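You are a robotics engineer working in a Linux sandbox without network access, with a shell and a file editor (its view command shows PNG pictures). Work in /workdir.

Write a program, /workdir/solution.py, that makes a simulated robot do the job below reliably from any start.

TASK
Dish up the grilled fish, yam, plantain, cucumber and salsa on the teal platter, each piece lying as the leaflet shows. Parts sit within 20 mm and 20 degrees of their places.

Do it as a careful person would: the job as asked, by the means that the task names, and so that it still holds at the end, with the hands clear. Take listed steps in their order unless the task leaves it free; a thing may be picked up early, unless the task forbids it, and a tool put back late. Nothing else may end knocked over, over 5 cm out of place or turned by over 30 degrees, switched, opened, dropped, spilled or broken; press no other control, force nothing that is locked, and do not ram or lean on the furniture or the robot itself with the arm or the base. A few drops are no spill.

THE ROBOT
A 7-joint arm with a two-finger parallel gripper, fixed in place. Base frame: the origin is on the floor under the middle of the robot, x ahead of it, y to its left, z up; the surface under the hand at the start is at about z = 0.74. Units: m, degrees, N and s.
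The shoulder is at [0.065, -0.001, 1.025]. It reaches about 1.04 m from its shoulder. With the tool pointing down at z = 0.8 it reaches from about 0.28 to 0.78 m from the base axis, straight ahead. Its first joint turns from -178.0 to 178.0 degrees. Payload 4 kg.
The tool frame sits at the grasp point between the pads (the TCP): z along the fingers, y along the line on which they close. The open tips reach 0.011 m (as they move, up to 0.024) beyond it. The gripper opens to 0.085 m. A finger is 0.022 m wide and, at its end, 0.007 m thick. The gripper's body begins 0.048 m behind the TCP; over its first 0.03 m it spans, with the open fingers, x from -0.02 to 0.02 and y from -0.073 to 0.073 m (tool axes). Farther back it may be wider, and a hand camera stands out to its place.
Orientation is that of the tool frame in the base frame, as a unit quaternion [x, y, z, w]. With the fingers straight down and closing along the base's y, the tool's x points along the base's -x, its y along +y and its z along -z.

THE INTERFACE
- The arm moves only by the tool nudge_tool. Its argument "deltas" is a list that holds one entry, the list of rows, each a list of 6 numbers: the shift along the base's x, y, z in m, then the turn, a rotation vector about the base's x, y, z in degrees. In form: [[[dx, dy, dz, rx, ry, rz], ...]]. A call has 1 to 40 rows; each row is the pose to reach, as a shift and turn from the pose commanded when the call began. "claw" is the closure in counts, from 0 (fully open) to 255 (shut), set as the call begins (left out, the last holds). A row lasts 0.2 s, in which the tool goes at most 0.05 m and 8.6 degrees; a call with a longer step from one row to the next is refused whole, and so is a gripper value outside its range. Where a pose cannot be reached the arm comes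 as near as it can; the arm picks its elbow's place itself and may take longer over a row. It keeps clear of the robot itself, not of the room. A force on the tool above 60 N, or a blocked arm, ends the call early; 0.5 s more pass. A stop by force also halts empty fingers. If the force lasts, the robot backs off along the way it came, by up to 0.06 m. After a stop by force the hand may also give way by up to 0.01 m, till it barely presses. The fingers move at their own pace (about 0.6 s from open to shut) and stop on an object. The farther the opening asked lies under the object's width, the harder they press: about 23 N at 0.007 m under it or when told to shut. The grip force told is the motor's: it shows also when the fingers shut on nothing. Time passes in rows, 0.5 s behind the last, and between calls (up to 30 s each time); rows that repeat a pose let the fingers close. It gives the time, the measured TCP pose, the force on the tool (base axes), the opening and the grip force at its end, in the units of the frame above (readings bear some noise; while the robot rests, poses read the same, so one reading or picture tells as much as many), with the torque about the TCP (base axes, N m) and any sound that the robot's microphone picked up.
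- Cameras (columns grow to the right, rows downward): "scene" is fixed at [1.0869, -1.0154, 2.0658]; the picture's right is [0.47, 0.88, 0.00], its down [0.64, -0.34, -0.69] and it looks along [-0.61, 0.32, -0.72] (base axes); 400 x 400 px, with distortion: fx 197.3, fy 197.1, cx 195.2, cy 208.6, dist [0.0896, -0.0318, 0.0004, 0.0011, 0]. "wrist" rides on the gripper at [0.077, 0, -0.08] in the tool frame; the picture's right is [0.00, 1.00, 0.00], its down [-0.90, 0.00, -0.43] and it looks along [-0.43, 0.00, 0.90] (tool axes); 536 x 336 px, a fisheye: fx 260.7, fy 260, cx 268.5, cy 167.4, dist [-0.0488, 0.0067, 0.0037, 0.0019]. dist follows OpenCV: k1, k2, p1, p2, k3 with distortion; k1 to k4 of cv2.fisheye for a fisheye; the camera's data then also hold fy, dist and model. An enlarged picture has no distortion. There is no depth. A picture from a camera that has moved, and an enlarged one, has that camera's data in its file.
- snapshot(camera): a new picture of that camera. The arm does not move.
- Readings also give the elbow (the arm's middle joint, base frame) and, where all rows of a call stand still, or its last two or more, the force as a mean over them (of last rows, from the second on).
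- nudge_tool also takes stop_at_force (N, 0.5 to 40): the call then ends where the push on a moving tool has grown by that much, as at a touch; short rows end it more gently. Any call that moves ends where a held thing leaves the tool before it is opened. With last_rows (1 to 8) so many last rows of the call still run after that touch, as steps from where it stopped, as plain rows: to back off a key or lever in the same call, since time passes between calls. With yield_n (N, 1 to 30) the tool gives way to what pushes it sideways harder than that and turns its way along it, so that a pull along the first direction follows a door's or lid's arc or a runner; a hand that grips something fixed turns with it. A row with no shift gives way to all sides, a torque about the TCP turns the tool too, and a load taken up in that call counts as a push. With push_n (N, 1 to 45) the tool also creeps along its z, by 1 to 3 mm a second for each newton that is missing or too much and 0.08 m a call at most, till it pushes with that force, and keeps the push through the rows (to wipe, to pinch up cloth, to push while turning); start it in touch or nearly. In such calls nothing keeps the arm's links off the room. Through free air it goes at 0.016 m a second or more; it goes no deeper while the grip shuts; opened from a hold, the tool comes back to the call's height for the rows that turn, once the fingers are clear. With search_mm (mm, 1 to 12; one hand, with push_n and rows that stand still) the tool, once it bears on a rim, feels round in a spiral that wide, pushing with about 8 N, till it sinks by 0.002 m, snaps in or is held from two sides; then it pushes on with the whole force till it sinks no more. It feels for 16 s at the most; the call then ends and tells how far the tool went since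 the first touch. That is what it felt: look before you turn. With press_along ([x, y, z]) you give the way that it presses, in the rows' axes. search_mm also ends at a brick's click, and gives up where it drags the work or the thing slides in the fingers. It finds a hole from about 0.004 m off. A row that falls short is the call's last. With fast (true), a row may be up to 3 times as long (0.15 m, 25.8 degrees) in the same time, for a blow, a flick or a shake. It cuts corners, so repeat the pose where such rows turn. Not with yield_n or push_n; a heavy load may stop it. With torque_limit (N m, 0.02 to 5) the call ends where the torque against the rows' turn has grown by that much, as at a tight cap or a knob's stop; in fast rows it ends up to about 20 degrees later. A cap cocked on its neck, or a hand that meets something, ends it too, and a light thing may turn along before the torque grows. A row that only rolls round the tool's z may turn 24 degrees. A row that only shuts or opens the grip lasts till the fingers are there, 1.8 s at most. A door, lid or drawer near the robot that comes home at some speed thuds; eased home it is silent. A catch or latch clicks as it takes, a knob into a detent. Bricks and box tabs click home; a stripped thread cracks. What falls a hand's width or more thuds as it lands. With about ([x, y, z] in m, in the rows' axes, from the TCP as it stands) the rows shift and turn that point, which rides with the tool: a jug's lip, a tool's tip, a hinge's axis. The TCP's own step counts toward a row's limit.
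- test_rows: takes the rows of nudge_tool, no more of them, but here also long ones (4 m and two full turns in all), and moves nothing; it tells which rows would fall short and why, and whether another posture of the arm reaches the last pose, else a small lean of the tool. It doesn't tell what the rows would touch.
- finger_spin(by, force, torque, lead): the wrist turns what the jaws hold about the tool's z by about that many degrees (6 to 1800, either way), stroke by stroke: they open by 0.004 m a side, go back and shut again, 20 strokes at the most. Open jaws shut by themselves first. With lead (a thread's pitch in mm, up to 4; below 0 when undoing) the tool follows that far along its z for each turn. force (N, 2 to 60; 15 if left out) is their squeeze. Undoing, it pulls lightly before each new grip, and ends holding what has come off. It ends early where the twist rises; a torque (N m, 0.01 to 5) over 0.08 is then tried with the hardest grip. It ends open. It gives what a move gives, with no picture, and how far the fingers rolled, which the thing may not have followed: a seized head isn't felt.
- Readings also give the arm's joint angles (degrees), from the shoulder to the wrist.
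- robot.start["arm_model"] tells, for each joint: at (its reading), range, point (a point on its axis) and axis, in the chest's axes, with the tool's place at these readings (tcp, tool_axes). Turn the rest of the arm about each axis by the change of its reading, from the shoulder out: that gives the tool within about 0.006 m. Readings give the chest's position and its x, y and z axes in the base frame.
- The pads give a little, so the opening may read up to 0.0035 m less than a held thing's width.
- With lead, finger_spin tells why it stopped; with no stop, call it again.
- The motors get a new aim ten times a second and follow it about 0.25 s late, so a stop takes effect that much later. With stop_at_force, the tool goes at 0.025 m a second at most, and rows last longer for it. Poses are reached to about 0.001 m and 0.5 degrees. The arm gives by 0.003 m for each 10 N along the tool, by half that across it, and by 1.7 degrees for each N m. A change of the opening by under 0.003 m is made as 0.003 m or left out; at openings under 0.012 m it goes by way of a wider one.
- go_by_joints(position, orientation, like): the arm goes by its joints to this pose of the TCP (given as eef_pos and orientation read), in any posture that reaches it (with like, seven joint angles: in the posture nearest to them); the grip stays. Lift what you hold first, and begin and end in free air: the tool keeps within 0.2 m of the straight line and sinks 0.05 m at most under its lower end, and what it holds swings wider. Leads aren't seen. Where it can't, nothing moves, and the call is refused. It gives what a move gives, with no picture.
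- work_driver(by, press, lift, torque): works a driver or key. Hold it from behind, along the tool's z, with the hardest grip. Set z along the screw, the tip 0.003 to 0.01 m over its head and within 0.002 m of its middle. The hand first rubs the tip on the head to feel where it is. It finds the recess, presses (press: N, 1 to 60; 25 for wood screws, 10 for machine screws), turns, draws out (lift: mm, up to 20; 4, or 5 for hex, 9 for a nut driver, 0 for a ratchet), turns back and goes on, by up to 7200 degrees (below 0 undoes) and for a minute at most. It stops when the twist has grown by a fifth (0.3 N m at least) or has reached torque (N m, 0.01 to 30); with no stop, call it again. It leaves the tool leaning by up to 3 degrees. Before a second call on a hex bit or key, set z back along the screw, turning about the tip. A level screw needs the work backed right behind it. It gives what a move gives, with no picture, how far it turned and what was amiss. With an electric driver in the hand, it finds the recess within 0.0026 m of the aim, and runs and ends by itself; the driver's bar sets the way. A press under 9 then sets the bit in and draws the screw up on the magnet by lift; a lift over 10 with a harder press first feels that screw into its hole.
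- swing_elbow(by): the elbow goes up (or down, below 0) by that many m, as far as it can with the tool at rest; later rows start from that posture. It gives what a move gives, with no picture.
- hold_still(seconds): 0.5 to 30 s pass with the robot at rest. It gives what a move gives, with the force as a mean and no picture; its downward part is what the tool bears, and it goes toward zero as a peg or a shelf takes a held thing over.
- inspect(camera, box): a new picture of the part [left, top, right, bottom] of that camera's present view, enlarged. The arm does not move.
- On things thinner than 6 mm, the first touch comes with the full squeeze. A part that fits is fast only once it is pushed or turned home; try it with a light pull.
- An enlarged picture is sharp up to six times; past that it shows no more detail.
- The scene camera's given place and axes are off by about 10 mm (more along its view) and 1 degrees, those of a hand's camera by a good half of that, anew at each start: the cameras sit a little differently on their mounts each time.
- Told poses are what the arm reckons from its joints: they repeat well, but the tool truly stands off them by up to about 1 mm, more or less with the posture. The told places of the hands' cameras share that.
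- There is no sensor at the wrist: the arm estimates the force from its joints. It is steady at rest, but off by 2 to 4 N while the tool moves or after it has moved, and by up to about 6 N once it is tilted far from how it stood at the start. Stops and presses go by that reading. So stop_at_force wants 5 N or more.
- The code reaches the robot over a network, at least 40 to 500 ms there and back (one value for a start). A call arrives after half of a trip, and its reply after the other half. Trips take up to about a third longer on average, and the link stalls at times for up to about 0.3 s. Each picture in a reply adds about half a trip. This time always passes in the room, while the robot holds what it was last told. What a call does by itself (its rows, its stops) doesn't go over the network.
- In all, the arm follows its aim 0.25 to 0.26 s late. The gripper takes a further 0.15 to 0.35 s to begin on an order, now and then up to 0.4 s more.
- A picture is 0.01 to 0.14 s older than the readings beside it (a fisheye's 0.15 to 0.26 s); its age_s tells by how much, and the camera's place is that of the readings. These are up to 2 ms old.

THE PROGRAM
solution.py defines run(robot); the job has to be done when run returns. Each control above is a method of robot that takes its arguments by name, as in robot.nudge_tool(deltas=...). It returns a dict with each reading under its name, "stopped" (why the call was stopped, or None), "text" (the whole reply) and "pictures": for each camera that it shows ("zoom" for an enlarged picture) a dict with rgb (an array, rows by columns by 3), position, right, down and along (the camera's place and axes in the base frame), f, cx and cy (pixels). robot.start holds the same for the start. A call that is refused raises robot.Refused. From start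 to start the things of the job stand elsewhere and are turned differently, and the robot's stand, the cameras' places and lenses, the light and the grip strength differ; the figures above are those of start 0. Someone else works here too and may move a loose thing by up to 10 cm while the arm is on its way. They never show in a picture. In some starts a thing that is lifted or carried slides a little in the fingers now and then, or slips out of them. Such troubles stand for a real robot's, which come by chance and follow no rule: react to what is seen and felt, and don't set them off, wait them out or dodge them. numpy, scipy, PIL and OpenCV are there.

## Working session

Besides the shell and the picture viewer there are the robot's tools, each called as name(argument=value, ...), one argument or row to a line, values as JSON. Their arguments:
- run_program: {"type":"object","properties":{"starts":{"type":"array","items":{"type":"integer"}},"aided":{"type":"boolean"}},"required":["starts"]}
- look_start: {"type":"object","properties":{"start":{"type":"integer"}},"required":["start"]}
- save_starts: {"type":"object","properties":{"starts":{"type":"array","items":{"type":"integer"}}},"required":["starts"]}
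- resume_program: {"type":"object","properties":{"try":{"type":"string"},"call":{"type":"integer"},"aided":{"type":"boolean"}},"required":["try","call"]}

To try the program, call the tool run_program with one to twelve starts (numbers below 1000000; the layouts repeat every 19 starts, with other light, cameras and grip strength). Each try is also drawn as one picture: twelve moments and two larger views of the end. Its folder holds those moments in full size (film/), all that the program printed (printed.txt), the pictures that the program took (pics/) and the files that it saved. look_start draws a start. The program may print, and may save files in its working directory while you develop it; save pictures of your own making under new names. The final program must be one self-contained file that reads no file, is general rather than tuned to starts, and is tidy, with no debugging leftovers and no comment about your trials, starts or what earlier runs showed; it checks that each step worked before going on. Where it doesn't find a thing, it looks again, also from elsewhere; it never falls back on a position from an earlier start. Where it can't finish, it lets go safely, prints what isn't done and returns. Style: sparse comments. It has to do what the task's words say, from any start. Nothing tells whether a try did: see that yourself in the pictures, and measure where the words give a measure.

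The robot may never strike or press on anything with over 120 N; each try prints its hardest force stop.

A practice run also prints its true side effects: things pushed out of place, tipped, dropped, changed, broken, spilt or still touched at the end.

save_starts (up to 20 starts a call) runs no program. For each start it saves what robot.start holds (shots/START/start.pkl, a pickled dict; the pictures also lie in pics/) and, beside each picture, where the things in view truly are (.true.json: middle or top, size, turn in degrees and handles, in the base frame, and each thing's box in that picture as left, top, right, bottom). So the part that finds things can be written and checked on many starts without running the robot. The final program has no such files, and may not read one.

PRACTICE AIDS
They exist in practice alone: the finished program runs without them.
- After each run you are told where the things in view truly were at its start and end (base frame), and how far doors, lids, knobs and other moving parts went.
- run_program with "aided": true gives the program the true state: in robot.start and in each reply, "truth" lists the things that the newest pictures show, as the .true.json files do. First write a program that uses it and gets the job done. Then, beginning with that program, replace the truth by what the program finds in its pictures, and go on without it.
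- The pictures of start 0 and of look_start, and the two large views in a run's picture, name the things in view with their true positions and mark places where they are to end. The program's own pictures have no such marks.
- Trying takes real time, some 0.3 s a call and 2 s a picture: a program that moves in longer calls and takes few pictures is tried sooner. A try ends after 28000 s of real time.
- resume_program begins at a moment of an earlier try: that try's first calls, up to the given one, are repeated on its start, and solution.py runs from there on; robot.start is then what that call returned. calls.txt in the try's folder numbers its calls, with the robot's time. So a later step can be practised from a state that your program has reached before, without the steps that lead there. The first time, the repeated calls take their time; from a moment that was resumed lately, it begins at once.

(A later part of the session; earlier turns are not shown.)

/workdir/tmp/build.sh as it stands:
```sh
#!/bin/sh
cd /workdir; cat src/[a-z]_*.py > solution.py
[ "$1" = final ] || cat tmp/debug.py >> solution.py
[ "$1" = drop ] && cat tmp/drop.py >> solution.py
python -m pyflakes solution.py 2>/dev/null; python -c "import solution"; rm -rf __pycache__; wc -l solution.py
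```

```bash
cd /workdir; cat src/d_plan.py src/e_arm.py
```

```text
# ---------------------------------------------------------------- planning
# A hand pose is (x, y, z, heading, lean): the heading is the way to the camera's side,
# and with a positive lean the fingers point that way.

SHOULDER = np.array([0.06, 0.0, 1.025])
UPPER_ARM, FOREARM, WRIST_TO_TCP = 0.4208, 0.3143, 0.3095
CAMERA_AT, CAMERA_ALONG = np.array([0.077, 0.0, -0.08]), np.array([-0.43, 0.0, 0.90])
OPEN = 0.085
CEILING = TABLE_Z + 0.42
UP = np.array([0.0, 0.0, 1.0, 0.0, 0.0])


def azimuth(point):
    return np.degrees(np.arctan2(point[1], point[0] - SHOULDER[0]))


def radius_of(point):
    return np.linalg.norm(point[:2] - SHOULDER[:2])


def polar(radius, angle):
    return SHOULDER[:2] + radius * unit(angle)


def hand_axes(hand):
    (x, y), (c, s) = unit(hand[3]), unit(hand[4])
    return np.array([[c * x, y, s * x], [c * y, -x, s * y], [s, 0, -c]])


def leeway(hand):
    """How far within the arm's limits a pose is: 0 at a limit, 1 or more at ease."""
    fingers = hand_axes(hand)[:, 2]
    wrist = hand[:3] - WRIST_TO_TCP * fingers
    distance, out = np.linalg.norm(wrist - SHOULDER), radius_of(wrist)
    droop = np.clip((distance ** 2 + FOREARM ** 2 - UPPER_ARM ** 2) / (2 * distance * FOREARM), -1, 1)
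    pitch = np.arctan2(wrist[2] - SHOULDER[2], out) - np.arccos(droop)
    forearm = np.append(np.cos(pitch) * unit(azimuth(wrist)), np.sin(pitch))
    bend = np.degrees(np.arccos(np.clip(forearm @ fingers, -1, 1)))
    stoop = np.degrees(np.arcsin(np.clip((out - FOREARM * np.cos(pitch)) / UPPER_ARM, -1, 1)))
    return min((0.728 - distance) / 0.04, (distance - 0.265) / 0.06, (out - 0.15) / 0.08, stoop / 20,
               (115 - bend) / 20, (172 - abs(hand[3] - azimuth(wrist))) / 60)


def gap(local, boxes):
    """Least distance from the points to the boxes (x0, y0, z0, x1, y1, z1), mirrored in y."""
    if len(local) == 0:
        return np.inf
    local = np.column_stack([local[:, 0], np.abs(local[:, 1]), local[:, 2]])
    beyond = np.maximum(boxes[:, None, :3] - local, local - boxes[:, None, 3:])
    return (np.linalg.norm(np.maximum(beyond, 0), axis=2) + np.minimum(beyond.max(2), 0)).min()


def clearance(points, hand, opening, stroke=0.0):
    """Least distance of the points from the hand, whose fingers each close by the stroke."""
    tip, half = tip_reach(opening - 2 * stroke), opening / 2
    boxes = np.array([
        [-0.011, half - stroke, tip - 0.04, 0.011, half + 0.007, tip],
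        [-0.0075, half, tip - 0.04, 0.0075, half + 0.0145, tip - 0.006],
        [-0.02, -1, -0.08, 0.02, half + 0.033, tip - 0.038],
        [-0.02, -1, -0.08, 0.02, 0.073, -0.048],
        [-0.05, -1, -0.36, 0.05, 0.05, -0.078],
        [0.02, -1, -0.14, 0.105, 0.05, -0.055],
    ])
    local = (points - hand[:3]) @ hand_axes(hand)
    return gap(local[(np.abs(local[:, :2]) < [0.13, 0.1]).all(1)], boxes)


def near(points, centre, radius):
    """The points that a hand over the centre could meet; it may lean out farther higher up."""
    return points[np.linalg.norm(points[:, :2] - centre[:2], axis=1) < radius + 2 * (points[:, 2] - TABLE_Z)]


@dataclass
class Hold:
    """How a piece sits in the hand."""
    kind: str
    pose: np.ndarray       # under the TCP, with x along the heading
    depth: float           # from the TCP down to its foot
    lean: float
    width: float
    cost: float

    def hand_for(self, pose, base):
        heading = azimuth(pose) + wrap(pose[2] - self.pose[2] - azimuth(pose))
        return np.array([*(pose[:2] - turned(self.pose[:2], heading)), base + self.depth, heading, self.lean])

    def under(self, hand):
        """The piece's pose and the height of its foot."""
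        return np.r_[hand[:2] + turned(self.pose[:2], hand[3]), hand[3] + self.pose[2]], hand[2] - self.depth

    def clearance(self, points, hand):
        pose, foot = self.under(hand)
        shape = FOOD[self.kind]
        length, width = shape.outline.max(0)
        local = np.c_[to_local(pose, points[:, :2]), points[:, 2] - foot]
        return gap(local, np.array([[-length, -1, 0, length, width, shape.height]]))


def holds(kind):
    """The ways to hold a piece, the best first. Each choice comes with its cost."""
    shape = FOOD[kind]
    turns = {"fish": [(0, 0), (180, 0)],
             "plantain": [(0, 0), (90, 5), (75, 6), (105, 6), (60, 8), (120, 8)]}.get(kind, [(0, 0)])
    rises = {"salsa": [(0, 0)], "fish": [(0, 0), (0.002, 2)]}.get(
        kind, [(0, 0), (0.002, 0.8), (0.0045, 3), (0.007, 6.5)])
    shifts = [(0, 0)] if kind in ("salsa", "fish") else [(0, 0), (0.005, 2), (-0.005, 2)]
    found = []
    for (turn, awkward), (rise, shallow), (shift, lopsided), lean in product(turns, rises, shifts, range(-24, 49, 6)):
        width = shape.width if turn % 180 == 0 else np.ptp(turned(shape.outline, turn)[:, 1])
        tip, (c, s) = tip_reach(width), unit(abs(lean))
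        # Put the middle of the pad, at the height where it meets the piece, on the grip point.
        meets = max(shape.edge_z - shape.tip_z - rise - 0.003, 0.006)
        back = meets * s / c
        middle = (min(meets * c / max(s, 1e-6), 0.022 / c - back) - back) / 2
        ahead = shift + np.sign(lean) * (tip * s - 0.011 * c + middle)
        pose = np.r_[[ahead, 0] - turned([shape.grip_x, 0], turn), turn]
        cost = awkward + shallow + lopsided + (lean / 14 if lean > 0 else -lean / 9) * (2 if turn % 180 else 1)
        found.append(Hold(kind, pose, shape.tip_z + rise + tip * c + 0.011 * s, lean, width, cost))
    return sorted(found, key=lambda hold: hold.cost)


@dataclass
class Stance:
    hand: np.ndarray
    opening: float
    cost: float


NO_STANCE = Stance(None, OPEN, np.inf)


def risk(room):
    return 20 * np.exp(-room / 0.002)


def stances(hold, pose, base, heading=None):
    """The hand poses within reach that put the held piece at this pose, each with its effort."""
    for turn in np.arange(0, 360, FOOD[hold.kind].period or 10):
        hand = hold.hand_for(pose + [0, 0, turn], base)
        ease = min(leeway(hand), leeway(hand + 0.05 * UP))
        twist = abs(hand[3] - (azimuth(hand) if heading is None else heading))
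        if ease > 0.2:
            yield hand, 2 * max(0, 1 - ease) ** 2 + twist / 200


def taking(hold, piece, base, points):
    best = NO_STANCE
    for hand, effort in stances(hold, piece.pose, base):
        effort += sum(5 * np.exp(-np.sum(((hand - miss)[2:] / [0.004, 15, 9]) ** 2)) for miss in piece.misses)
        for play in (0.01, 0.007, 0.005, 0.0035):
            if effort + risk(play) < best.cost:
                opening = min(hold.width + 2 * play, OPEN)
                room = clearance(points, hand, opening, play)
                if room > 0.0005 and effort + risk(play) + risk(room) < best.cost:
                    best = Stance(hand, opening, effort + risk(play) + risk(room))
    return best


def leaving(hold, target, base, points, heading=None):
    best = NO_STANCE
    for hand, effort in stances(hold, target, base, heading):
        room = clearance(points, hand, hold.width) if effort < best.cost else 0
        for play in (0.005, 0.003) if room > 0.001 else ():
            opening = min(hold.width + 2 * play, OPEN)
            cost = effort + risk(room) + 0.2 * (risk(play) + risk(clearance(points, hand, opening, play)))
            if cost < best.cost:
                best = Stance(hand, opening, cost)
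    return best


@dataclass
class Transfer:
    piece: Piece
    target: np.ndarray
    cost: float
    hold: Hold = None
    take: Stance = None


def plan_transfer(table, piece, target, limit=np.inf):
    """The hold that serves best both to take the piece and to leave it at the target."""
    points = table.obstacles(without=piece)
    here, there = near(points, piece.pose, 0.09), near(points, target, 0.09)
    best = Transfer(piece, target, limit)
    for hold in holds(piece.kind):
        if hold.cost > best.cost:
            break
        take = taking(hold, piece, table.foot(piece), here)
        if hold.cost + take.cost < best.cost:
            cost = hold.cost + take.cost + leaving(hold, target, table.base(target), there).cost
            if cost < best.cost:
                best = Transfer(piece, target, cost, hold, take)
    return best


def plan_parking(table, piece, target, limit=np.inf):
    """A transfer to a free spot on a tray, from which the piece can go on to the target, if it has one."""
    points = table.obstacles(without=piece)
    spots = []
    for kind, pose in table.dishes.items():
        length, width = DISHES[kind].outline.max(0) - 0.03
        for place, turn in product(patch(-length, length, -width, width, 0.0165), (0, 90, 180, 270)):
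            spot = np.r_[to_world(pose, place), pose[2] + turn]
            if turn < (FOOD[piece.kind].period or 1) and (kind != "platter" or len(table.dishes) == 1):
                room = room_at(piece.kind, spot, near(points, spot, 0.1))
                if room > 0.008:
                    spots.append((abs(radius_of(spot) - 0.55) / 10 - min(room, 0.03), spot))
    best = Transfer(piece, target, limit)
    for _, spot in sorted(spots, key=lambda item: item[0])[:8]:
        first = plan_transfer(table, piece, spot, best.cost - 3)
        if first.hold and target is not None:
            others = replace(table, pieces=[other for other in table.pieces if other is not piece])
            first.cost += plan_transfer(others, Piece(piece.kind, spot), target, best.cost).cost
        if first.hold and first.cost + 2 < best.cost:
            best = replace(first, cost=first.cost + 2)
    return best


def plan_push(table, piece, ways):
    """Hand poses before and after the shut fingers have pushed the piece one of these ways, to where there is room."""
    shape, points = FOOD[piece.kind], near(table.obstacles(without=piece), piece.pose, 0.14)
    lying, tip_z = piece.kind.removesuffix(ON_EDGE), table.foot(piece) + 0.75 * shape.height
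    for way in sorted(ways, key=lambda way: -room_at(lying, piece.pose + [*(0.03 * unit(way)), 0], points)):
        behind = np.max(turned(shape.outline, piece.pose[2]) @ -unit(way))
        tips = at_height(piece.pose[:2] + np.outer([-behind - 0.022, 0.012 - behind], unit(way)), tip_z)
        for lean, turn in product((0, 12, 24, -12, 36, -24), (90, -90, 0, 180)):
            pointing = np.array([0, 0, 0, azimuth(piece.pose) + wrap(way + turn - azimuth(piece.pose)), lean])
            hands = [pointing + [*(tip - tip_reach(0) * hand_axes(pointing)[:, 2]), 0, 0] for tip in tips]
            if all(leeway(hand) > 0.2 and clearance(points, hand, 0) > 0.002 for hand in np.linspace(*hands, 4)):
                return hands
    return None


def room_at(kind, pose, points):
    """The gap, seen from above, between a piece at this pose and the points."""
    local = to_local(pose, points[:, :2])
    outline = FOOD[kind].outline
    local = local[(np.abs(local) < outline.max(0) + 0.03).all(1)]
    if len(local) == 0:
        return 0.03
    offsets = local[:, None] - outline
    distances = np.linalg.norm(offsets, axis=2)
    nearest = distances.argmin(1)
    side = (offsets[np.arange(len(local)), nearest] * normals(outline)[nearest]).sum(1)
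    return (distances.min(1) * np.sign(side)).min()


def steps_between(start, end, shift, turn):
    return max(np.linalg.norm(end[:3] - start[:3]) / shift, np.linalg.norm(end[3:] - start[3:]) / turn)


def arc(first, last, bulge):
    """Corners of a way round the shoulder."""
    ends = [np.r_[radius_of(end), azimuth(end), end[2:]] for end in (first, last)]
    corners = np.linspace(*ends, int(abs(ends[1][1] - ends[0][1]) / 45) + 3)
    corners[1:-1, 0] += bulge
    return [np.r_[polar(*corner[:2]), corner[2:]] for corner in corners]


def route(start, goal, points, opening, hold=None):
    """Corners of the lowest clear way from start to a pose at or straight above the goal."""
    def clear(a, b):
        for hand in np.linspace(a, b, int(steps_between(a, b, 0.012, 6)) + 2):
            if leeway(hand) < 0 or clearance(points, hand, opening) < 0.008:
                return False
            if hold and hold.clearance(near(points, hand, 0.1), hand) < 0.014:
                return False
        return True

    lowest = min(start[2], goal[2]) if hold is None else max(start[2], goal[2]) + 0.015
    for level in np.unique(np.minimum(lowest + np.array([0, 0.008, 0.016, 0.025, 0.04, 0.07, 0.12, 0.2, 0.3]), CEILING)):
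        first, last = (end + max(level - end[2], 0) * UP for end in (start, goal))
        if not clear(first, first) or not clear(last, last):
            continue
        for way in [[first, last], *(arc(first, last, bulge) for bulge in (0, -0.06, -0.12, -0.2, 0.08, 0.16))]:
            if all(map(clear, way, way[1:])):
                return way
    return None


def vantage(point, distance, heading, lean, points):
    """A clear pose, near this heading and lean, from which the camera sees the point above the fingers."""
    wishes = product(azimuth(point) + np.arange(-150, 151, 10), range(-12, 61, 6), (1, 1.25, 0.8))
    wishes = [(heading, lean, 1), *wishes]
    sight = CAMERA_ALONG + [0.06, 0, 0.03]
    for turn, tilt, scale in sorted(wishes, key=lambda wish: abs(wish[0] - heading) / 4 + abs(wish[1] - lean)
                                    + 80 * abs(wish[2] - 1)):
        hand = np.array([*point, turn, tilt])
        hand[:3] -= hand_axes(hand) @ (CAMERA_AT + scale * distance * sight)
        if leeway(hand) > 0.2 and clearance(points, hand, OPEN) > 0.015:
            return hand
    return None

# ---------------------------------------------------------------- moving

class Setback(Exception):
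    """A step didn't work."""


def eased(start, corners, step):
    """Poses that ease from corner to corner, and the number of the corner that each leads to."""
    poses, legs = [], []
    for leg, corner in enumerate(corners):
        steps = steps_between(start, corner, step, 170 * step)
        if steps > 0.05 or leg == 0:
            count = int(np.ceil(steps)) + 2
            shares = np.cumsum(np.minimum(np.minimum(np.arange(count) + 1, count - np.arange(count)), 3))
            poses += [start + (corner - start) * share / shares[-1] for share in shares] + [corner]
            legs += [leg] * (count + 1)
            start = corner
    return poses + [corners[-1]], legs + [len(corners) - 1]


class Arm:
    def __init__(self, robot):
        self.robot = robot
        self.reading = robot.start
        self.commanded = self.at
        self.heading = azimuth(self.at) + self.reading["joint angles"][6]
        self.heading = self.pose[3]

    @property
    def at(self):
        return np.array(self.reading["eef_pos"])

    @property
    def opening(self):
        return self.reading["gripper_width"]

    @property
    def gripping(self):
        return self.reading["gripper_force"] > 1.2

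    @property
    def elbow_askew(self):
        return abs(self.reading["joint angles"][2]) > 45

    @property
    def pose(self):
        x, y, z = Rotation.from_quat(self.reading["orientation"]).as_matrix().T
        heading = np.degrees(np.arctan2(y[0], -y[1]))
        return np.r_[self.at, self.heading + wrap(heading - self.heading), np.degrees(np.arctan2(x[2], -z[2]))]

    def send(self, poses, **options):
        """One call through these poses; tells whether it ran to its end."""
        back = Rotation.from_quat(self.reading["orientation"]).inv()
        rows = [[*(pose[:3] - self.commanded), *(Rotation.from_matrix(hand_axes(pose)) * back).as_rotvec(degrees=True)]
                for pose in poses]
        self.reading = self.robot.nudge_tool(deltas=[np.round(rows, 5).tolist()], **options)
        self.heading = self.pose[3]
        arrived = not self.reading["stopped"] and np.linalg.norm(self.at - poses[-1][:3]) < 0.006
        self.commanded = 0.7 * poses[-1][:3] + 0.3 * self.at if arrived else self.at
        return arrived

    def move(self, corners, step=0.04, opening=None):
        """Go through the corners and come to rest at the last."""
        options = {} if opening is None else {"claw": claw_for(opening)}
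        shortfalls = 0
        while True:
            poses, legs = eased(self.pose, corners, step)
            count = min(sum(1 for _ in takewhile(lambda pose: abs(pose[3] - self.heading) < 160, poses)), 40)
            if self.send(poses[:count], **options):
                if count == len(poses):
                    return
            elif self.reading["stopped"] or shortfalls == 3:
                raise Setback(f"the arm stopped short ({self.reading['stopped'] or 'out of reach'})")
            else:
                shortfalls += 1
                count = 1 + np.argmin([steps_between(self.pose, pose, 0.04, 7) for pose in poses[:count]])
                self.raise_elbow()
            corners = corners[legs[count - 1]:]

    def raise_elbow(self):
        self.reading = self.robot.swing_elbow(by=0.2)

    def unwind(self):
        """Take the plain posture, with the elbow on top, in the present pose."""
        angle = azimuth(self.at)
        self.reading = self.robot.go_by_joints(
            position=self.at.tolist(), orientation=list(self.reading["orientation"]),
            like=[angle, 10, 0, 80, 0, 70, self.heading - angle])
        self.commanded = self.at

    def lower(self, goal, allowance):
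        """Go gently down to the goal; tells whether nothing was in the way before the last allowance."""
        met = np.inf
        for _ in range(3):
            start = np.r_[self.at, goal[3:]]
            self.send(np.linspace(start, goal, min(int((start[2] - goal[2]) / 0.0035) + 3, 40))[1:], stop_at_force=6)
            left = self.at[2] - goal[2]
            if left < allowance or abs(left - met) < 0.002:
                break
            met = left
            self.move([self.pose + 0.005 * UP])
        return left < allowance

    def stroke(self, claw):
        self.reading = self.robot.nudge_tool(deltas=[[[0.0] * 6]], claw=claw)
        return self.opening

    def rehearse(self, wide, near):
        """In free air, find the count at which a stroke from wide ends surely under its aim.

        The fingers go by whole millimetres. Where they end over the aim on a piece, they follow up with a jerk.
        Shutting them shifts those steps, which helps if the stroke could end on either of two.
        """
        for _ in range(6):
            ends = []
            for claw in range(near - 2, near + 2):
                ends.append(self.stroke(claw))
                self.stroke(wide)
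                if ends[0] - ends[-1] > 0.0005:
                    break
            if np.mean(ends[-2:]) - OPEN * (1 - claw / 255) > 0.00025:
                break
            self.stroke(255)
            self.stroke(wide)
        return claw

    def grip(self, claw, tries):
        """Close to this count, and farther only while nothing is felt; tells whether a piece is held."""
        for more in range(tries):
            self.stroke(claw + 10 * more)
            if self.reading["gripper_force"] > 1.7:
                return True
        return False


def claw_for(opening):
    return int(np.clip(round(255 * (1 - opening / OPEN)), 0, 255))
```

```bash
cd /workdir; cat src/f_job.py tmp/debug.py tmp/drop.py
```

```text
# ---------------------------------------------------------------- the job

class Cook:
    def __init__(self, robot):
        self.robot = robot
        self.arm = Arm(robot)
        self.table = Table()
        self.hold = None
        self.taken = None
        self.lost = Counter()

    # Getting about and looking

    def travel(self, goal, opening=None, step=0.04):
        """Go to the goal; with a piece in the hand, stop above it."""
        way = route(self.arm.pose, goal, self.table.obstacles(), max(self.arm.opening, opening or 0), self.hold)
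        if way is None:
            raise Setback("no clear way")
        self.arm.move(way if self.hold else way + [goal], 0.03 if self.hold else step, opening)

    def view(self):
        return View(self.robot.snapshot(camera="wrist")["pictures"]["wrist"], self.arm.reading, self.table.mount)

    def view_from(self, hand):
        self.travel(hand, None if self.hold else OPEN)
        if self.arm.elbow_askew and not self.hold:
            self.arm.raise_elbow()
        return self.view()

    def view_of(self, point, distance, heading=None, lean=24):
        heading = azimuth(point) if heading is None else heading
        hand = vantage((*point[:2], self.table.z + 0.02), distance, heading, lean, self.table.obstacles())
        if hand is None:
            raise Setback("no place to look from")
        return self.view_from(hand)

    def look(self, point, distance, heading=None, lean=24):
        """Look at a place and bring the table up to date; gives the pieces seen."""
        view = self.view_of(point, distance, heading, lean)
        if self.follow_dishes(view):
            view = self.view_of(point, distance, heading, lean)
        return self.table.update(view)

    def follow_dishes(self, view):
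        """Find again each dish that this view misses; tells whether there was one."""
        missed = [kind for kind in self.table.dishes if self.table.shifted(kind, view)]
        for kind in missed:
            self.find_again(kind)
        return bool(missed)

    def find_again(self, kind):
        old = self.table.dishes[kind]
        for distance, turn, lean in ((0.4, 0, 24), (0.45, 50, 12), (0.45, -50, 12), (0.5, 0, 42)):
            view = self.view_of(old, distance, azimuth(old) + turn, lean)
            if self.table.locate(kind, [view]):
                if not self.hold:
                    self.table.update(view)
                return
        if kind == "platter":
            raise Setback("the platter isn't in sight")
        del self.table.dishes[kind]

    def overlook(self, angle):
        return self.view_from(np.r_[polar(0.51, angle), self.table.z + 0.4, angle, 31])

    def survey(self):
        table = self.table
        self.arm.move([np.r_[self.arm.at[:2], table.z + 0.4, self.arm.pose[3:]]])
        first, views = azimuth(self.arm.at), []
        for turn in (0, -35, 35, -70, 70, -105, 105, -17, 17, -52, 52):
            with suppress(Setback):
                views.append(self.overlook(np.clip(first + turn, -150, 150)))
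                if table.locate("platter", views):
                    break
        else:
            raise Setback("the platter isn't in sight")
        middle = azimuth(table.dishes["platter"])
        for turn in sorted((-36, 0, 40), key=lambda turn: abs(middle + turn - self.arm.heading)):
            with suppress(Setback):
                views.append(self.overlook(middle + turn))
        self.take_in(views)
        marks = [piece.pose[:2] for piece in table.pieces if 0.35 < radius_of(piece.pose) < 0.7]
        if marks:
            crowd = max(marks, key=lambda mark: np.exp(-np.sum((marks - mark) ** 2, 1) / 0.02).sum())
            for turn, lean in ((-100, 0), (0, 18), (100, 0)):
                with suppress(Setback):
                    views.append(self.view_of(crowd, 0.24, azimuth(crowd) + turn, lean))
                    table.update(views[-1])
                    table.calibrate()
            self.take_in(views)
        self.clear_doubts()
        self.find_again("platter")

    def take_in(self, views):
        """Build the table afresh from these views."""
        table = self.table
        for view in views:
            view.aim(table.mount)
        for kind in DISHES:
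            table.locate(kind, views)
        leaflet, score = find_leaflet(views, table.z, azimuth(table.dishes["platter"]))
        table.leaflet = leaflet if score > 0.45 else None
        table.pieces = []
        for view in views:
            table.update(view)
        table.calibrate()

    def clear_doubts(self):
        """Keep a piece off the dishes only if a close look shows it again."""
        for _ in range(6):
            for piece in self.table.doubtful()[:1]:
                with suppress(Setback):
                    self.look(piece.pose, 0.25)
                if piece in self.table.doubtful():
                    self.table.pieces.remove(piece)

    def search(self):
        """Look around, from near to far, till no piece is missing."""
        table = self.table
        middle = azimuth(table.dishes["platter"])
        places = [self.arm.at, *table.dishes.values()]
        places += [polar(radius, middle + turn) for turn in (25, 50, 75, 0, -25, -50) for radius in (0.4, 0.75)]
        for turn, lean in ((0, 24), (70, 6)):
            for place in places:
                if not table.missing() or any(piece.astray for piece in table.pieces):
                    return
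                with suppress(Setback):
                    self.look(place, 0.33, azimuth(place) + turn, lean)
                self.clear_doubts()
            table.upset.update(table.missing())
        self.lost = table.missing()

    # Handling one piece

    def take(self, transfer):
        piece, hold, stance = transfer.piece, transfer.hold, transfer.take
        piece.misses.append(stance.hand)
        shape, wide = FOOD[piece.kind], claw_for(stance.opening)
        self.travel(stance.hand + 0.04 * UP, stance.opening)
        claw = claw_for(hold.width - shape.squeeze - piece.slack)
        if shape.tender:
            claw = self.arm.rehearse(wide, claw)
        if self.table.moved(piece, self.view()):
            raise Setback(f"the {piece.kind} has moved")
        if not self.arm.lower(stance.hand, 0.002):
            raise Setback(f"something lies under the fingers at the {piece.kind}")
        if not self.arm.grip(claw, 1 if shape.tender else 3):
            piece.slack += 0.001 * shape.tender
            self.arm.stroke(wide)
            raise Setback(f"the fingers missed the {piece.kind}")
        self.hold = replace(hold, width=self.arm.opening + 0.001)
        self.taken = piece
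        self.table.pieces.remove(piece)

    def stance_to_leave(self, target):
        points = near(self.table.obstacles(), target, 0.09)
        stance = leaving(self.hold, target, self.table.base(target), points, self.arm.heading)
        if stance.hand is None:
            raise Setback(f"no room to put the {self.hold.kind} down")
        return stance

    def leave(self, where):
        """Carry the piece to the pose that where() gives, and put it down there."""
        for _ in range(3):
            self.travel(self.stance_to_leave(where()).hand)
            if not self.table.shifted("platter", self.view()):
                break
            self.find_again("platter")
        stance = self.stance_to_leave(where())
        self.travel(stance.hand)
        if not self.arm.gripping:
            raise Setback(f"the {self.hold.kind} slipped out")
        if not self.arm.lower(stance.hand - 0.001 * UP, 0.008 + self.taken.lift):
            raise Setback(f"something lies under the {self.hold.kind}")
        self.let_go(stance.opening)

    def let_go(self, opening):
        pose, _ = self.hold.under(self.arm.pose)
        self.arm.stroke(claw_for(opening))
        self.table.pieces.append(Piece(self.hold.kind, pose))
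        self.hold = None
        self.arm.move([self.arm.pose + 0.045 * UP], 0.025)

    def push(self, piece):
        """Push over a slice that stands on edge, or push a piece clear of what it lies on."""
        if piece not in self.look(piece.pose, 0.22):
            raise Setback(f"the {piece.kind} isn't where it was")
        ways = np.arange(0, 360, 30) if piece.kind in NEEDED else piece.pose[2] + np.array([90, -90])
        hands = plan_push(self.table, piece, ways)
        if hands is None:
            raise Setback(f"no way to push the {piece.kind}")
        self.travel(hands[0] + 0.04 * UP, 0.002)
        if not self.arm.lower(hands[0], 0.004):
            raise Setback(f"something lies under the fingers at the {piece.kind}")
        self.arm.send(np.linspace(*hands, 12), stop_at_force=8)
        self.table.pieces.remove(piece)
        self.arm.move([self.arm.pose + 0.045 * UP], 0.025)
        self.look(piece.pose, 0.25)

    def look_below(self, hand, distance):
        self.look(hand, distance, hand[3], np.clip(hand[4], 12, 30))

    def recover(self):
        """After a setback: put down what is held, lift the hand and see how things lie."""
        if self.hold and self.arm.gripping:
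            with suppress(Setback):
                self.leave(lambda: self.taken.pose)
        if self.hold and self.arm.gripping:
            self.arm.lower(np.r_[self.arm.at[:2], self.table.z + self.hold.depth, self.arm.pose[3:]], 0.002)
            self.let_go(self.hold.width + 0.008)
        self.hold = None
        self.arm.move([self.arm.pose + max(self.table.z + 0.09 - self.arm.at[2], 0) * UP], 0.025)
        place = self.arm.pose
        if self.arm.elbow_askew:
            self.overlook(azimuth(place))
            self.arm.unwind()
        self.look_below(place, 0.3)

    # The recipe

    def off_by(self, piece, place):
        """How far a piece is from a place, as a share of what is allowed."""
        slot, period = self.table.slot(place), FOOD[piece.kind].period
        turn = abs(wrap(piece.pose[2] - slot[2], period)) if period else 0
        return max(np.linalg.norm(piece.pose[:2] - slot[:2]) / 0.02, turn / 20)

    def lying_at(self, kind, place, share):
        return [piece for piece in self.table.pieces
                if piece.kind == kind and not piece.lift and self.off_by(piece, place) < share]

    def spare(self, kind):
        placed = [piece for other, place in RECIPE if other == kind for piece in self.lying_at(kind, place, 0.8)]
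        return [piece for piece in self.table.pieces if piece.kind == kind and piece not in placed]

    def target(self, kind, place, piece=None):
        """The place, shifted a little if a neighbour is too close; None if it is taken up."""
        slot = self.table.slot(place)
        points = near(self.table.obstacles(without=piece), slot, 0.1)
        for shift in sorted(patch(-0.006, 0.006, -0.006, 0.006, 0.002), key=np.linalg.norm):
            if room_at(kind, slot + [*shift, 0], points) > 0.003:
                return slot + [*shift, 0]
        return None

    def next_transfer(self, kind, place, pieces):
        """The best step toward having one of these pieces at the place, and whether it gets it there."""
        table, slot = self.table, self.table.slot(place)
        best = Transfer(None, slot, np.inf)
        for piece in pieces:
            target = self.target(kind, place, piece)
            if target is not None:
                best = min(best, plan_transfer(table, piece, target, best.cost), key=lambda plan: plan.cost)
        if best.cost < 10:
            return best, True
        if all(self.target(kind, place, piece) is None for piece in pieces):
            blocker = min(table.pieces, key=lambda other: room_at(kind, slot, to_world(other.pose, FOOD[other.kind].outline))
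                          + (other in pieces))
            options = [plan_parking(table, blocker, None)]
        else:
            options = [plan_parking(table, piece, slot, best.cost) for piece in ([best.piece] if best.hold else pieces)]
        chosen = min([best, *options], key=lambda plan: plan.cost)
        if chosen.hold is None:
            raise Setback(f"no way to take the {kind}")
        return chosen, chosen is best

    def advance(self, kind, place):
        """Move one piece toward filling the place."""
        def choice():
            on_platter = [piece for piece in self.spare(kind) if self.off_by(piece, place) < 3]
            raised = [piece for piece in self.spare(kind) if piece.lift]
            return raised or self.lying_at(kind, place, 0.8) or on_platter or self.spare(kind)

        if self.table.missing() - self.lost or not choice():
            self.search()
        for piece in self.table.pieces:
            if piece.kind not in NEEDED:
                return self.push(piece)
        if not choice():
            raise Setback(f"no {kind} in sight")
        transfer, _ = self.next_transfer(kind, place, choice())
        piece = transfer.piece
        if piece not in self.look(piece.pose, 0.19, transfer.take.hand[3], np.clip(transfer.hold.lean, 0, 30)):
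            raise Setback(f"the {piece.kind} isn't where it was")
        if self.lying_at(kind, place, 0.35):
            return
        transfer, final = self.next_transfer(kind, place, [piece] if piece in choice() else choice())
        if transfer.piece is not piece:
            return
        self.take(transfer)
        if final:
            offset = to_local(self.table.dishes["platter"], transfer.target[:2])
            self.leave(lambda: self.table.slot((*offset, place[2])))
        else:
            self.leave(lambda: transfer.target)
        self.look_below(self.arm.pose, 0.22)

    def fill(self, kind, place):
        for attempt in range(8):
            if self.lying_at(kind, place, 0.4 if attempt < 3 else 0.7):
                return
            try:
                self.advance(kind, place)
            except Setback as setback:
                print("Trying again:", setback)
                self.table.upset.add(kind)
                with suppress(Setback):
                    self.recover()

    def undone(self):
        return [(kind, place) for kind, place in RECIPE if not self.lying_at(kind, place, 0.7)]

    def dish_up(self):
        for _ in range(3):
            for kind, place in self.undone():
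                self.fill(kind, place)
            self.find_again("platter")
            if not self.undone():
                return

    def withdraw(self):
        if self.hold:
            self.recover()
        self.overlook(azimuth(self.arm.at))


def run(robot):
    cook = Cook(robot)
    try:
        cook.survey()
        cook.dish_up()
    except (Setback, robot.Refused) as trouble:
        print("Stopped:", trouble)
    with suppress(Setback, robot.Refused):
        cook.withdraw()
    missing = Counter(kind for kind, _ in (cook.undone() if "platter" in cook.table.dishes else RECIPE))
    if missing:
        print("Not done:", ", ".join(f"{count} x {kind}" for kind, count in missing.items()), "not in place")
    else:
        print("All pieces lie on the platter as the leaflet shows.")


# ---- debug harness
import time as _time
np.set_printoptions(precision=4, suppress=True, linewidth=200)
_KIND={'grilled fish':'fish','salsa pot':'salsa','cucumber slice':'cucumber','plantain slice':'plantain','yam slice':'yam','teal platter':'platter','white tray':'white tray','red tray':'red tray'}
import builtins as _b
_OUT=[]; _SET=[]
def print(*a):
    t=' '.join(map(str,a)); _OUT.append(t)
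    if t.startswith(('Trying','Stopped','Not done','All pieces')): _SET.append('[%d] '%len(_LOG)+t.replace('Trying again: ','').replace('the arm stopped short (stopped in ','').replace('; the commanded pose is now the measured one)','').replace('the ','')[:70])
_LOG=[]; _S={'truth':[]}
def _wrap(cls,name,after=None,before=None):
    f=getattr(cls,name)
    def g(self,*a,**k):
        b=before(self,*a,**k) if before else None
        r=f(self,*a,**k)
        if after: after(self,r,b,*a,**k)
        return r
    setattr(cls,name,g)
def _view(self):
    if len(_LOG)>_MAXV: raise RuntimeError('too long')
    r=self.robot.snapshot(camera='wrist'); _S['truth']=r.get('truth') or []
    v=View(r['pictures']['wrist'],self.arm.reading,self.table.mount); v.n=len(_LOG)
    _LOG.append(dict(pic=r['pictures']['wrist'],p=self.arm.at,q=self.arm.reading['orientation'],w=self.arm.opening,truth=r.get('truth'),mount=self.table.mount,hold=self.hold and self.hold.under(self.arm.pose)+(self.hold.kind,),dishes=dict(self.table.dishes),leaflet=self.table.leaflet,z=self.table.z,tag='',pieces=[(p.kind,p.pose,p.lift) for p in self.table.pieces],upset=set(self.table.upset)))
    v.truth=_S['truth']; return v
Cook.view=_view
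def _err(kind,pose,truth):
    T=[t for t in truth if _KIND.get(t['name'])==kind.removesuffix(ON_EDGE)]
    if not T: return '?'
    t=min(T,key=lambda t:np.linalg.norm(pose[:2]-t['centre'][:2])); per=SHAPES[kind].period
    return '%.0f'%(np.linalg.norm(pose[:2]-t['centre'][:2])*1e3)+('/%.0f'%wrap(pose[2]-t['yaw'],360 if kind=='platter' else per) if per else '')
_wrap(Table,'update',lambda s,r,b,v:print(' view',v.n,'n=%d'%len(s.pieces),' '.join(p.kind[0]+_err(p.kind,p.pose,v.truth)+('E' if p.kind not in NEEDED else '')+('L%d'%(p.lift*1e3) if p.lift else '') for p in r),*(['GONE']+[p.kind+str(p.pose) for p in b if p not in s.pieces] if any(p not in s.pieces for p in b) else [])),lambda s,v:list(s.pieces))
_wrap(Table,'calibrate',lambda s,r,b:print(' cal',s.mount*1e3,'%.4f'%s.z))
_wrap(Table,'locate',lambda s,r,b,k,vs:print(' locate',k,r,s.dishes.get(k),r and _err(k,s.dishes[k],sum((v.truth for v in vs),[]))))
def _shift(s,r,b,k,v):
    _,e,sh=fit_outline(v,k,s.dishes[k],s.z,(0.002,))
    if r or (sh>.2 and e<.3): print(' dish',k,v.n,'%.2f %.2f'%(e,sh),r)
_wrap(Table,'shifted',_shift)
_wrap(Cook,'take',lambda s,r,b,t:print(' held w%.4f F%.1f'%(s.arm.opening,s.arm.reading['gripper_force'])),lambda s,t:print('TAKE t=%.0f'%s.arm.reading['time'],t.piece.kind,t.piece.pose,'cost %.1f'%t.cost,'hold',t.hold.pose,t.hold.lean,'%.1f'%t.hold.cost,'hand',t.take.hand,'open %.4f'%t.take.opening))
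_wrap(Arm,'lower',lambda s,r,b,g,a:print(' lower',r,(s.at-g[:3])*1e3,bool(s.reading['stopped'])))
def _send(s,r,b,p,**k):
    if not r and not k.get('stop_at_force'): print(' SHORT',s.pose,p[-1],s.reading['joint angles'],s.reading['stopped'])
_wrap(Arm,'send',_send)
def _dropinfo(s,r,b,o): pass
_wrap(Cook,'let_go',None,lambda s,o:print(' letgo F%.1f w%.4f'%(s.arm.reading['gripper_force'],s.arm.opening),s.arm.pose))
_wrap(Cook,'search',None,lambda s:(print('SEARCH',dict(s.table.missing())),_SET.append('[%d] search'%len(_LOG))))
_NOM=[(k,(p[0],{'fish':np.sign(p[1])*.0335,'plantain':-.094,'yam':.092}.get(k,p[1]),p[2])) for k,p in RECIPE]
def _score(truth):
    P=[t for t in truth if t['name']=='teal platter']
    if not P: return 'no truth'
    pl=np.r_[P[0]['centre'][:2],P[0]['yaw']]; out=[]
    for k,p in _NOM:
        T=[t for t in truth if _KIND.get(t['name'])==k]
        if not T: out.append(k[0]+'?'); continue
        t=min(T,key=lambda t:np.linalg.norm(to_local(pl,t['centre'][:2])-p[:2])); per=FOOD[k].period
        out.append(k[0]+'%.0f'%(1e3*np.linalg.norm(to_local(pl,t['centre'][:2])-p[:2]))+('/%.0f'%wrap(t['yaw']-pl[2]-p[2],per) if per else '')+('T%d'%t['tilt'] if t.get('tilt',0)>3 else ''))
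    return ' '.join(out)
_run=run
def run(robot):
    import pickle,traceback
    C=[]; init=Cook.__init__
    def i(self,r): init(self,r); C.append(self)
    Cook.__init__=i; t0=_time.process_time()
    try: _run(robot)
    except Exception: _b.print(traceback.format_exc()[-900:])
    Cook.__init__=init
    pickle.dump(dict(log=_LOG),open('log.pkl','wb')); open('dbg.txt','w').write('\n'.join(_OUT)+'\n')
    _b.print('; '.join(_SET)[:1500]); _b.print('cpu %.0f'%(_time.process_time()-t0),'takes',sum(o.startswith('TAKE') for o in _OUT),'TRUE',_score(_S['truth']))
_wrap(Arm,'stroke',lambda s,r,b,c:print('  stroke',c,'%.1f %+.1f F%.1f dt%.1f'%(85*(1-c/255),r*1e3-85*(1-c/255),s.reading['gripper_force'],s.reading['time']-b)),lambda s,c:s.reading['time'])

_wrap(Arm,'raise_elbow',lambda s,r,b:print(' elbow',b,s.reading['joint angles'][:3]),lambda s:s.reading['joint angles'][:3])
def _moved(s,r,b,p,v):
    pose,e,sh=fit_outline(v,p.kind,p.pose,s.foot(p),(0.003,0.001)); _LOG[v.n]['piece']=(p.kind,p.pose,s.base(p.pose))
    print(' hover',v.n,p.kind,r,'e%.2f sh%.2f d%.1f'%(e,sh,1e3*np.linalg.norm(pose[:2]-p.pose[:2])),'err',_err(p.kind,p.pose,v.truth),_err(p.kind,pose,v.truth))
_wrap(Table,'moved',_moved)

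_wrap(Cook,'push',None,lambda s,p:(print('PUSH',p.kind,p.pose),_SET.append('[%d] push'%len(_LOG))))
_MAXV=170

# ---- practice only: let go in mid-carry
_rng=None; _done=set(); _MAXV=260
_travel=Cook.travel
def _drop_travel(self,goal,opening=None,step=0.04):
    global _rng
    if _rng is None: _rng=np.random.default_rng(int(abs(self.robot.start['pictures']['wrist']['rgb'].sum())))
    if self.hold and self.hold.kind in _DROP and np.linalg.norm(goal[:2]-self.arm.at[:2])>.1 and _rng.random()<_DROP[self.hold.kind] and len(_done)<9:
        way=route(self.arm.pose,goal,self.table.obstacles(),self.arm.opening,self.hold)
        if way is not None:
            poses,_=eased(self.arm.pose,way,.03); k=int(_rng.integers(len(poses)//3,len(poses)-3)); _done.add(len(_LOG)); kind=self.hold.kind
            if k<36:
                self.arm.send(poses[:k]); self.arm.send(poses[k:k+3],claw=claw_for(self.arm.opening+.012))
                T=[t for t in self.robot.snapshot(camera='wrist')['truth'] if _KIND.get(t['name'])==kind]
                t=min(T,key=lambda t:np.linalg.norm(self.arm.at[:2]-t['centre'][:2])) if T else dict(centre=[0,0,0],tilt=-1)
                raise Setback('DROP %s z%.0f T%d'%(kind[0],t['centre'][2]*1e3-740,t['tilt']))
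    return _travel(self,goal,opening,step)
Cook.travel=_drop_travel
_DROP=dict(cucumber=.6,plantain=.45,yam=.5)
```

```bash
cd /workdir; tmp/build.sh final; grep -n "view 8[0-9]\|view 9\|view 1[0-9][0-9]\|TAKE\|Trying\|SEARCH\|PUSH\|hover\|lower\|letgo\|locate\|dish" runs/045_start15/dbg.txt | awk -F: '$1>0' | sed -n '/view 80/,$p' | cut -c1-260
```

```text
1375 solution.py
```

run_program(
  starts=[17,18],
)

```text
start 17: the program ran to its end; ended at 658 s after 244 calls; force stops 0; side effects: none; picture: runs/046_start17/film.png
truly, at the start (base frame, m): teal platter middle [0.498, 0.282, 0.749], turned -42.0 degrees; grilled fish middle [0.825, 0.165, 0.755], turned -45.0 degrees; grilled fish middle [0.768, 0.109, 0.755], turned -45.0 degrees; yam slice middle [0.363, 0.657, 0.753], turned -178.0 degrees; yam slice middle [0.428, 0.6, 0.753], turned -101.0 degrees; yam slice middle [0.273, 0.615, 0.753], turned -40.0 degrees; yam slice middle [0.342, 0.557, 0.753], turned -40.0 degrees; plantain slice middle [0.213, 0.57, 0.752], turned 50.0 degrees; plantain slice middle [0.257, 0.523, 0.752], turned -24.0 degrees; plantain slice middle [0.309, 0.491, 0.752], turned 50.0 degrees; plantain slice middle [0.203, 0.481, 0.752], turned -121.0 degrees; plantain slice middle [0.283, 0.422, 0.752], turned 71.0 degrees; salsa pot middle [0.651, 0.086, 0.765], turned -168.0 degrees; white tray middle [0.284, 0.558, 0.746], turned -40.0 degrees
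truly, at the end (base frame, m): teal platter middle [0.498, 0.282, 0.749], turned -42.0 degrees; grilled fish middle [0.427, 0.292, 0.757], turned -43.0 degrees; grilled fish middle [0.478, 0.35, 0.757], turned -43.0 degrees; yam slice middle [0.588, 0.327, 0.755], turned -180.0 degrees; yam slice middle [0.641, 0.279, 0.755], turned -93.0 degrees; yam slice middle [0.482, 0.423, 0.755], turned -52.0 degrees; yam slice middle [0.535, 0.376, 0.755], turned -32.0 degrees; plantain slice middle [0.478, 0.17, 0.754], turned 8.0 degrees; plantain slice middle [0.389, 0.25, 0.754], turned -171.0 degrees; plantain slice middle [0.434, 0.21, 0.754], turned 9.0 degrees; plantain slice middle [0.348, 0.29, 0.754], turned -171.0 degrees; plantain slice middle [0.521, 0.13, 0.754], turned 9.0 degrees; cucumber slice middle [0.515, 0.201, 0.754], turned -47.0 degrees; cucumber slice middle [0.578, 0.272, 0.754], turned 23.0 degrees; salsa pot middle [0.58, 0.206, 0.767], turned -170.0 degrees
All pieces lie on the platter as the leaflet shows.

start 18: the program ran to its end; ended at 774 s after 313 calls; force stops 0; side effects: none; picture: runs/046_start18/film.png
truly, at the start (base frame, m): teal platter middle [0.492, 0.334, 0.749], turned -131.0 degrees; grilled fish middle [0.816, 0.172, 0.755], turned -44.0 degrees; grilled fish middle [0.76, 0.114, 0.755], turned -44.0 degrees; yam slice middle [0.403, 0.746, 0.749], turned -148.0 degrees; yam slice middle [0.429, 0.588, 0.753], turned -89.0 degrees; yam slice middle [0.283, 0.611, 0.753], turned -45.0 degrees; yam slice middle [0.219, 0.68, 0.749], turned 70.0 degrees; plantain slice middle [0.219, 0.571, 0.752], turned 45.0 degrees; plantain slice middle [0.288, 0.508, 0.752], turned 107.0 degrees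; plantain slice middle [0.229, 0.372, 0.748], turned 144.0 degrees; plantain slice middle [0.186, 0.507, 0.752], turned -45.0 degrees; plantain slice middle [0.274, 0.425, 0.752], turned 8.0 degrees; salsa pot middle [0.645, 0.098, 0.765], turned 81.0 degrees; white tray middle [0.289, 0.553, 0.746], turned -45.0 degrees
truly, at the end (base frame, m): teal platter middle [0.492, 0.334, 0.749], turned -131.0 degrees; grilled fish middle [0.504, 0.404, 0.757], turned -132.0 degrees; grilled fish middle [0.562, 0.354, 0.757], turned -131.0 degrees; yam slice middle [0.542, 0.244, 0.755], turned 130.0 degrees; yam slice middle [0.493, 0.19, 0.755], turned -121.0 degrees; yam slice middle [0.634, 0.353, 0.755], turned 13.0 degrees; yam slice middle [0.587, 0.298, 0.755], turned 57.0 degrees; plantain slice middle [0.46, 0.443, 0.754], turned 100.0 degrees; plantain slice middle [0.5, 0.485, 0.754], turned 99.0 degrees; plantain slice middle [0.344, 0.311, 0.754], turned -82.0 degrees; plantain slice middle [0.421, 0.397, 0.754], turned -79.0 degrees; plantain slice middle [0.383, 0.354, 0.754], turned 100.0 degrees; cucumber slice middle [0.413, 0.314, 0.754], turned -124.0 degrees; cucumber slice middle [0.484, 0.253, 0.754], turned -45.0 degrees; salsa pot middle [0.419, 0.251, 0.767], turned 79.0 degrees
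Trying again: the cucumber has moved
Trying again: the arm stopped short (out of reach)
All pieces lie on the platter as the leaflet shows.
```

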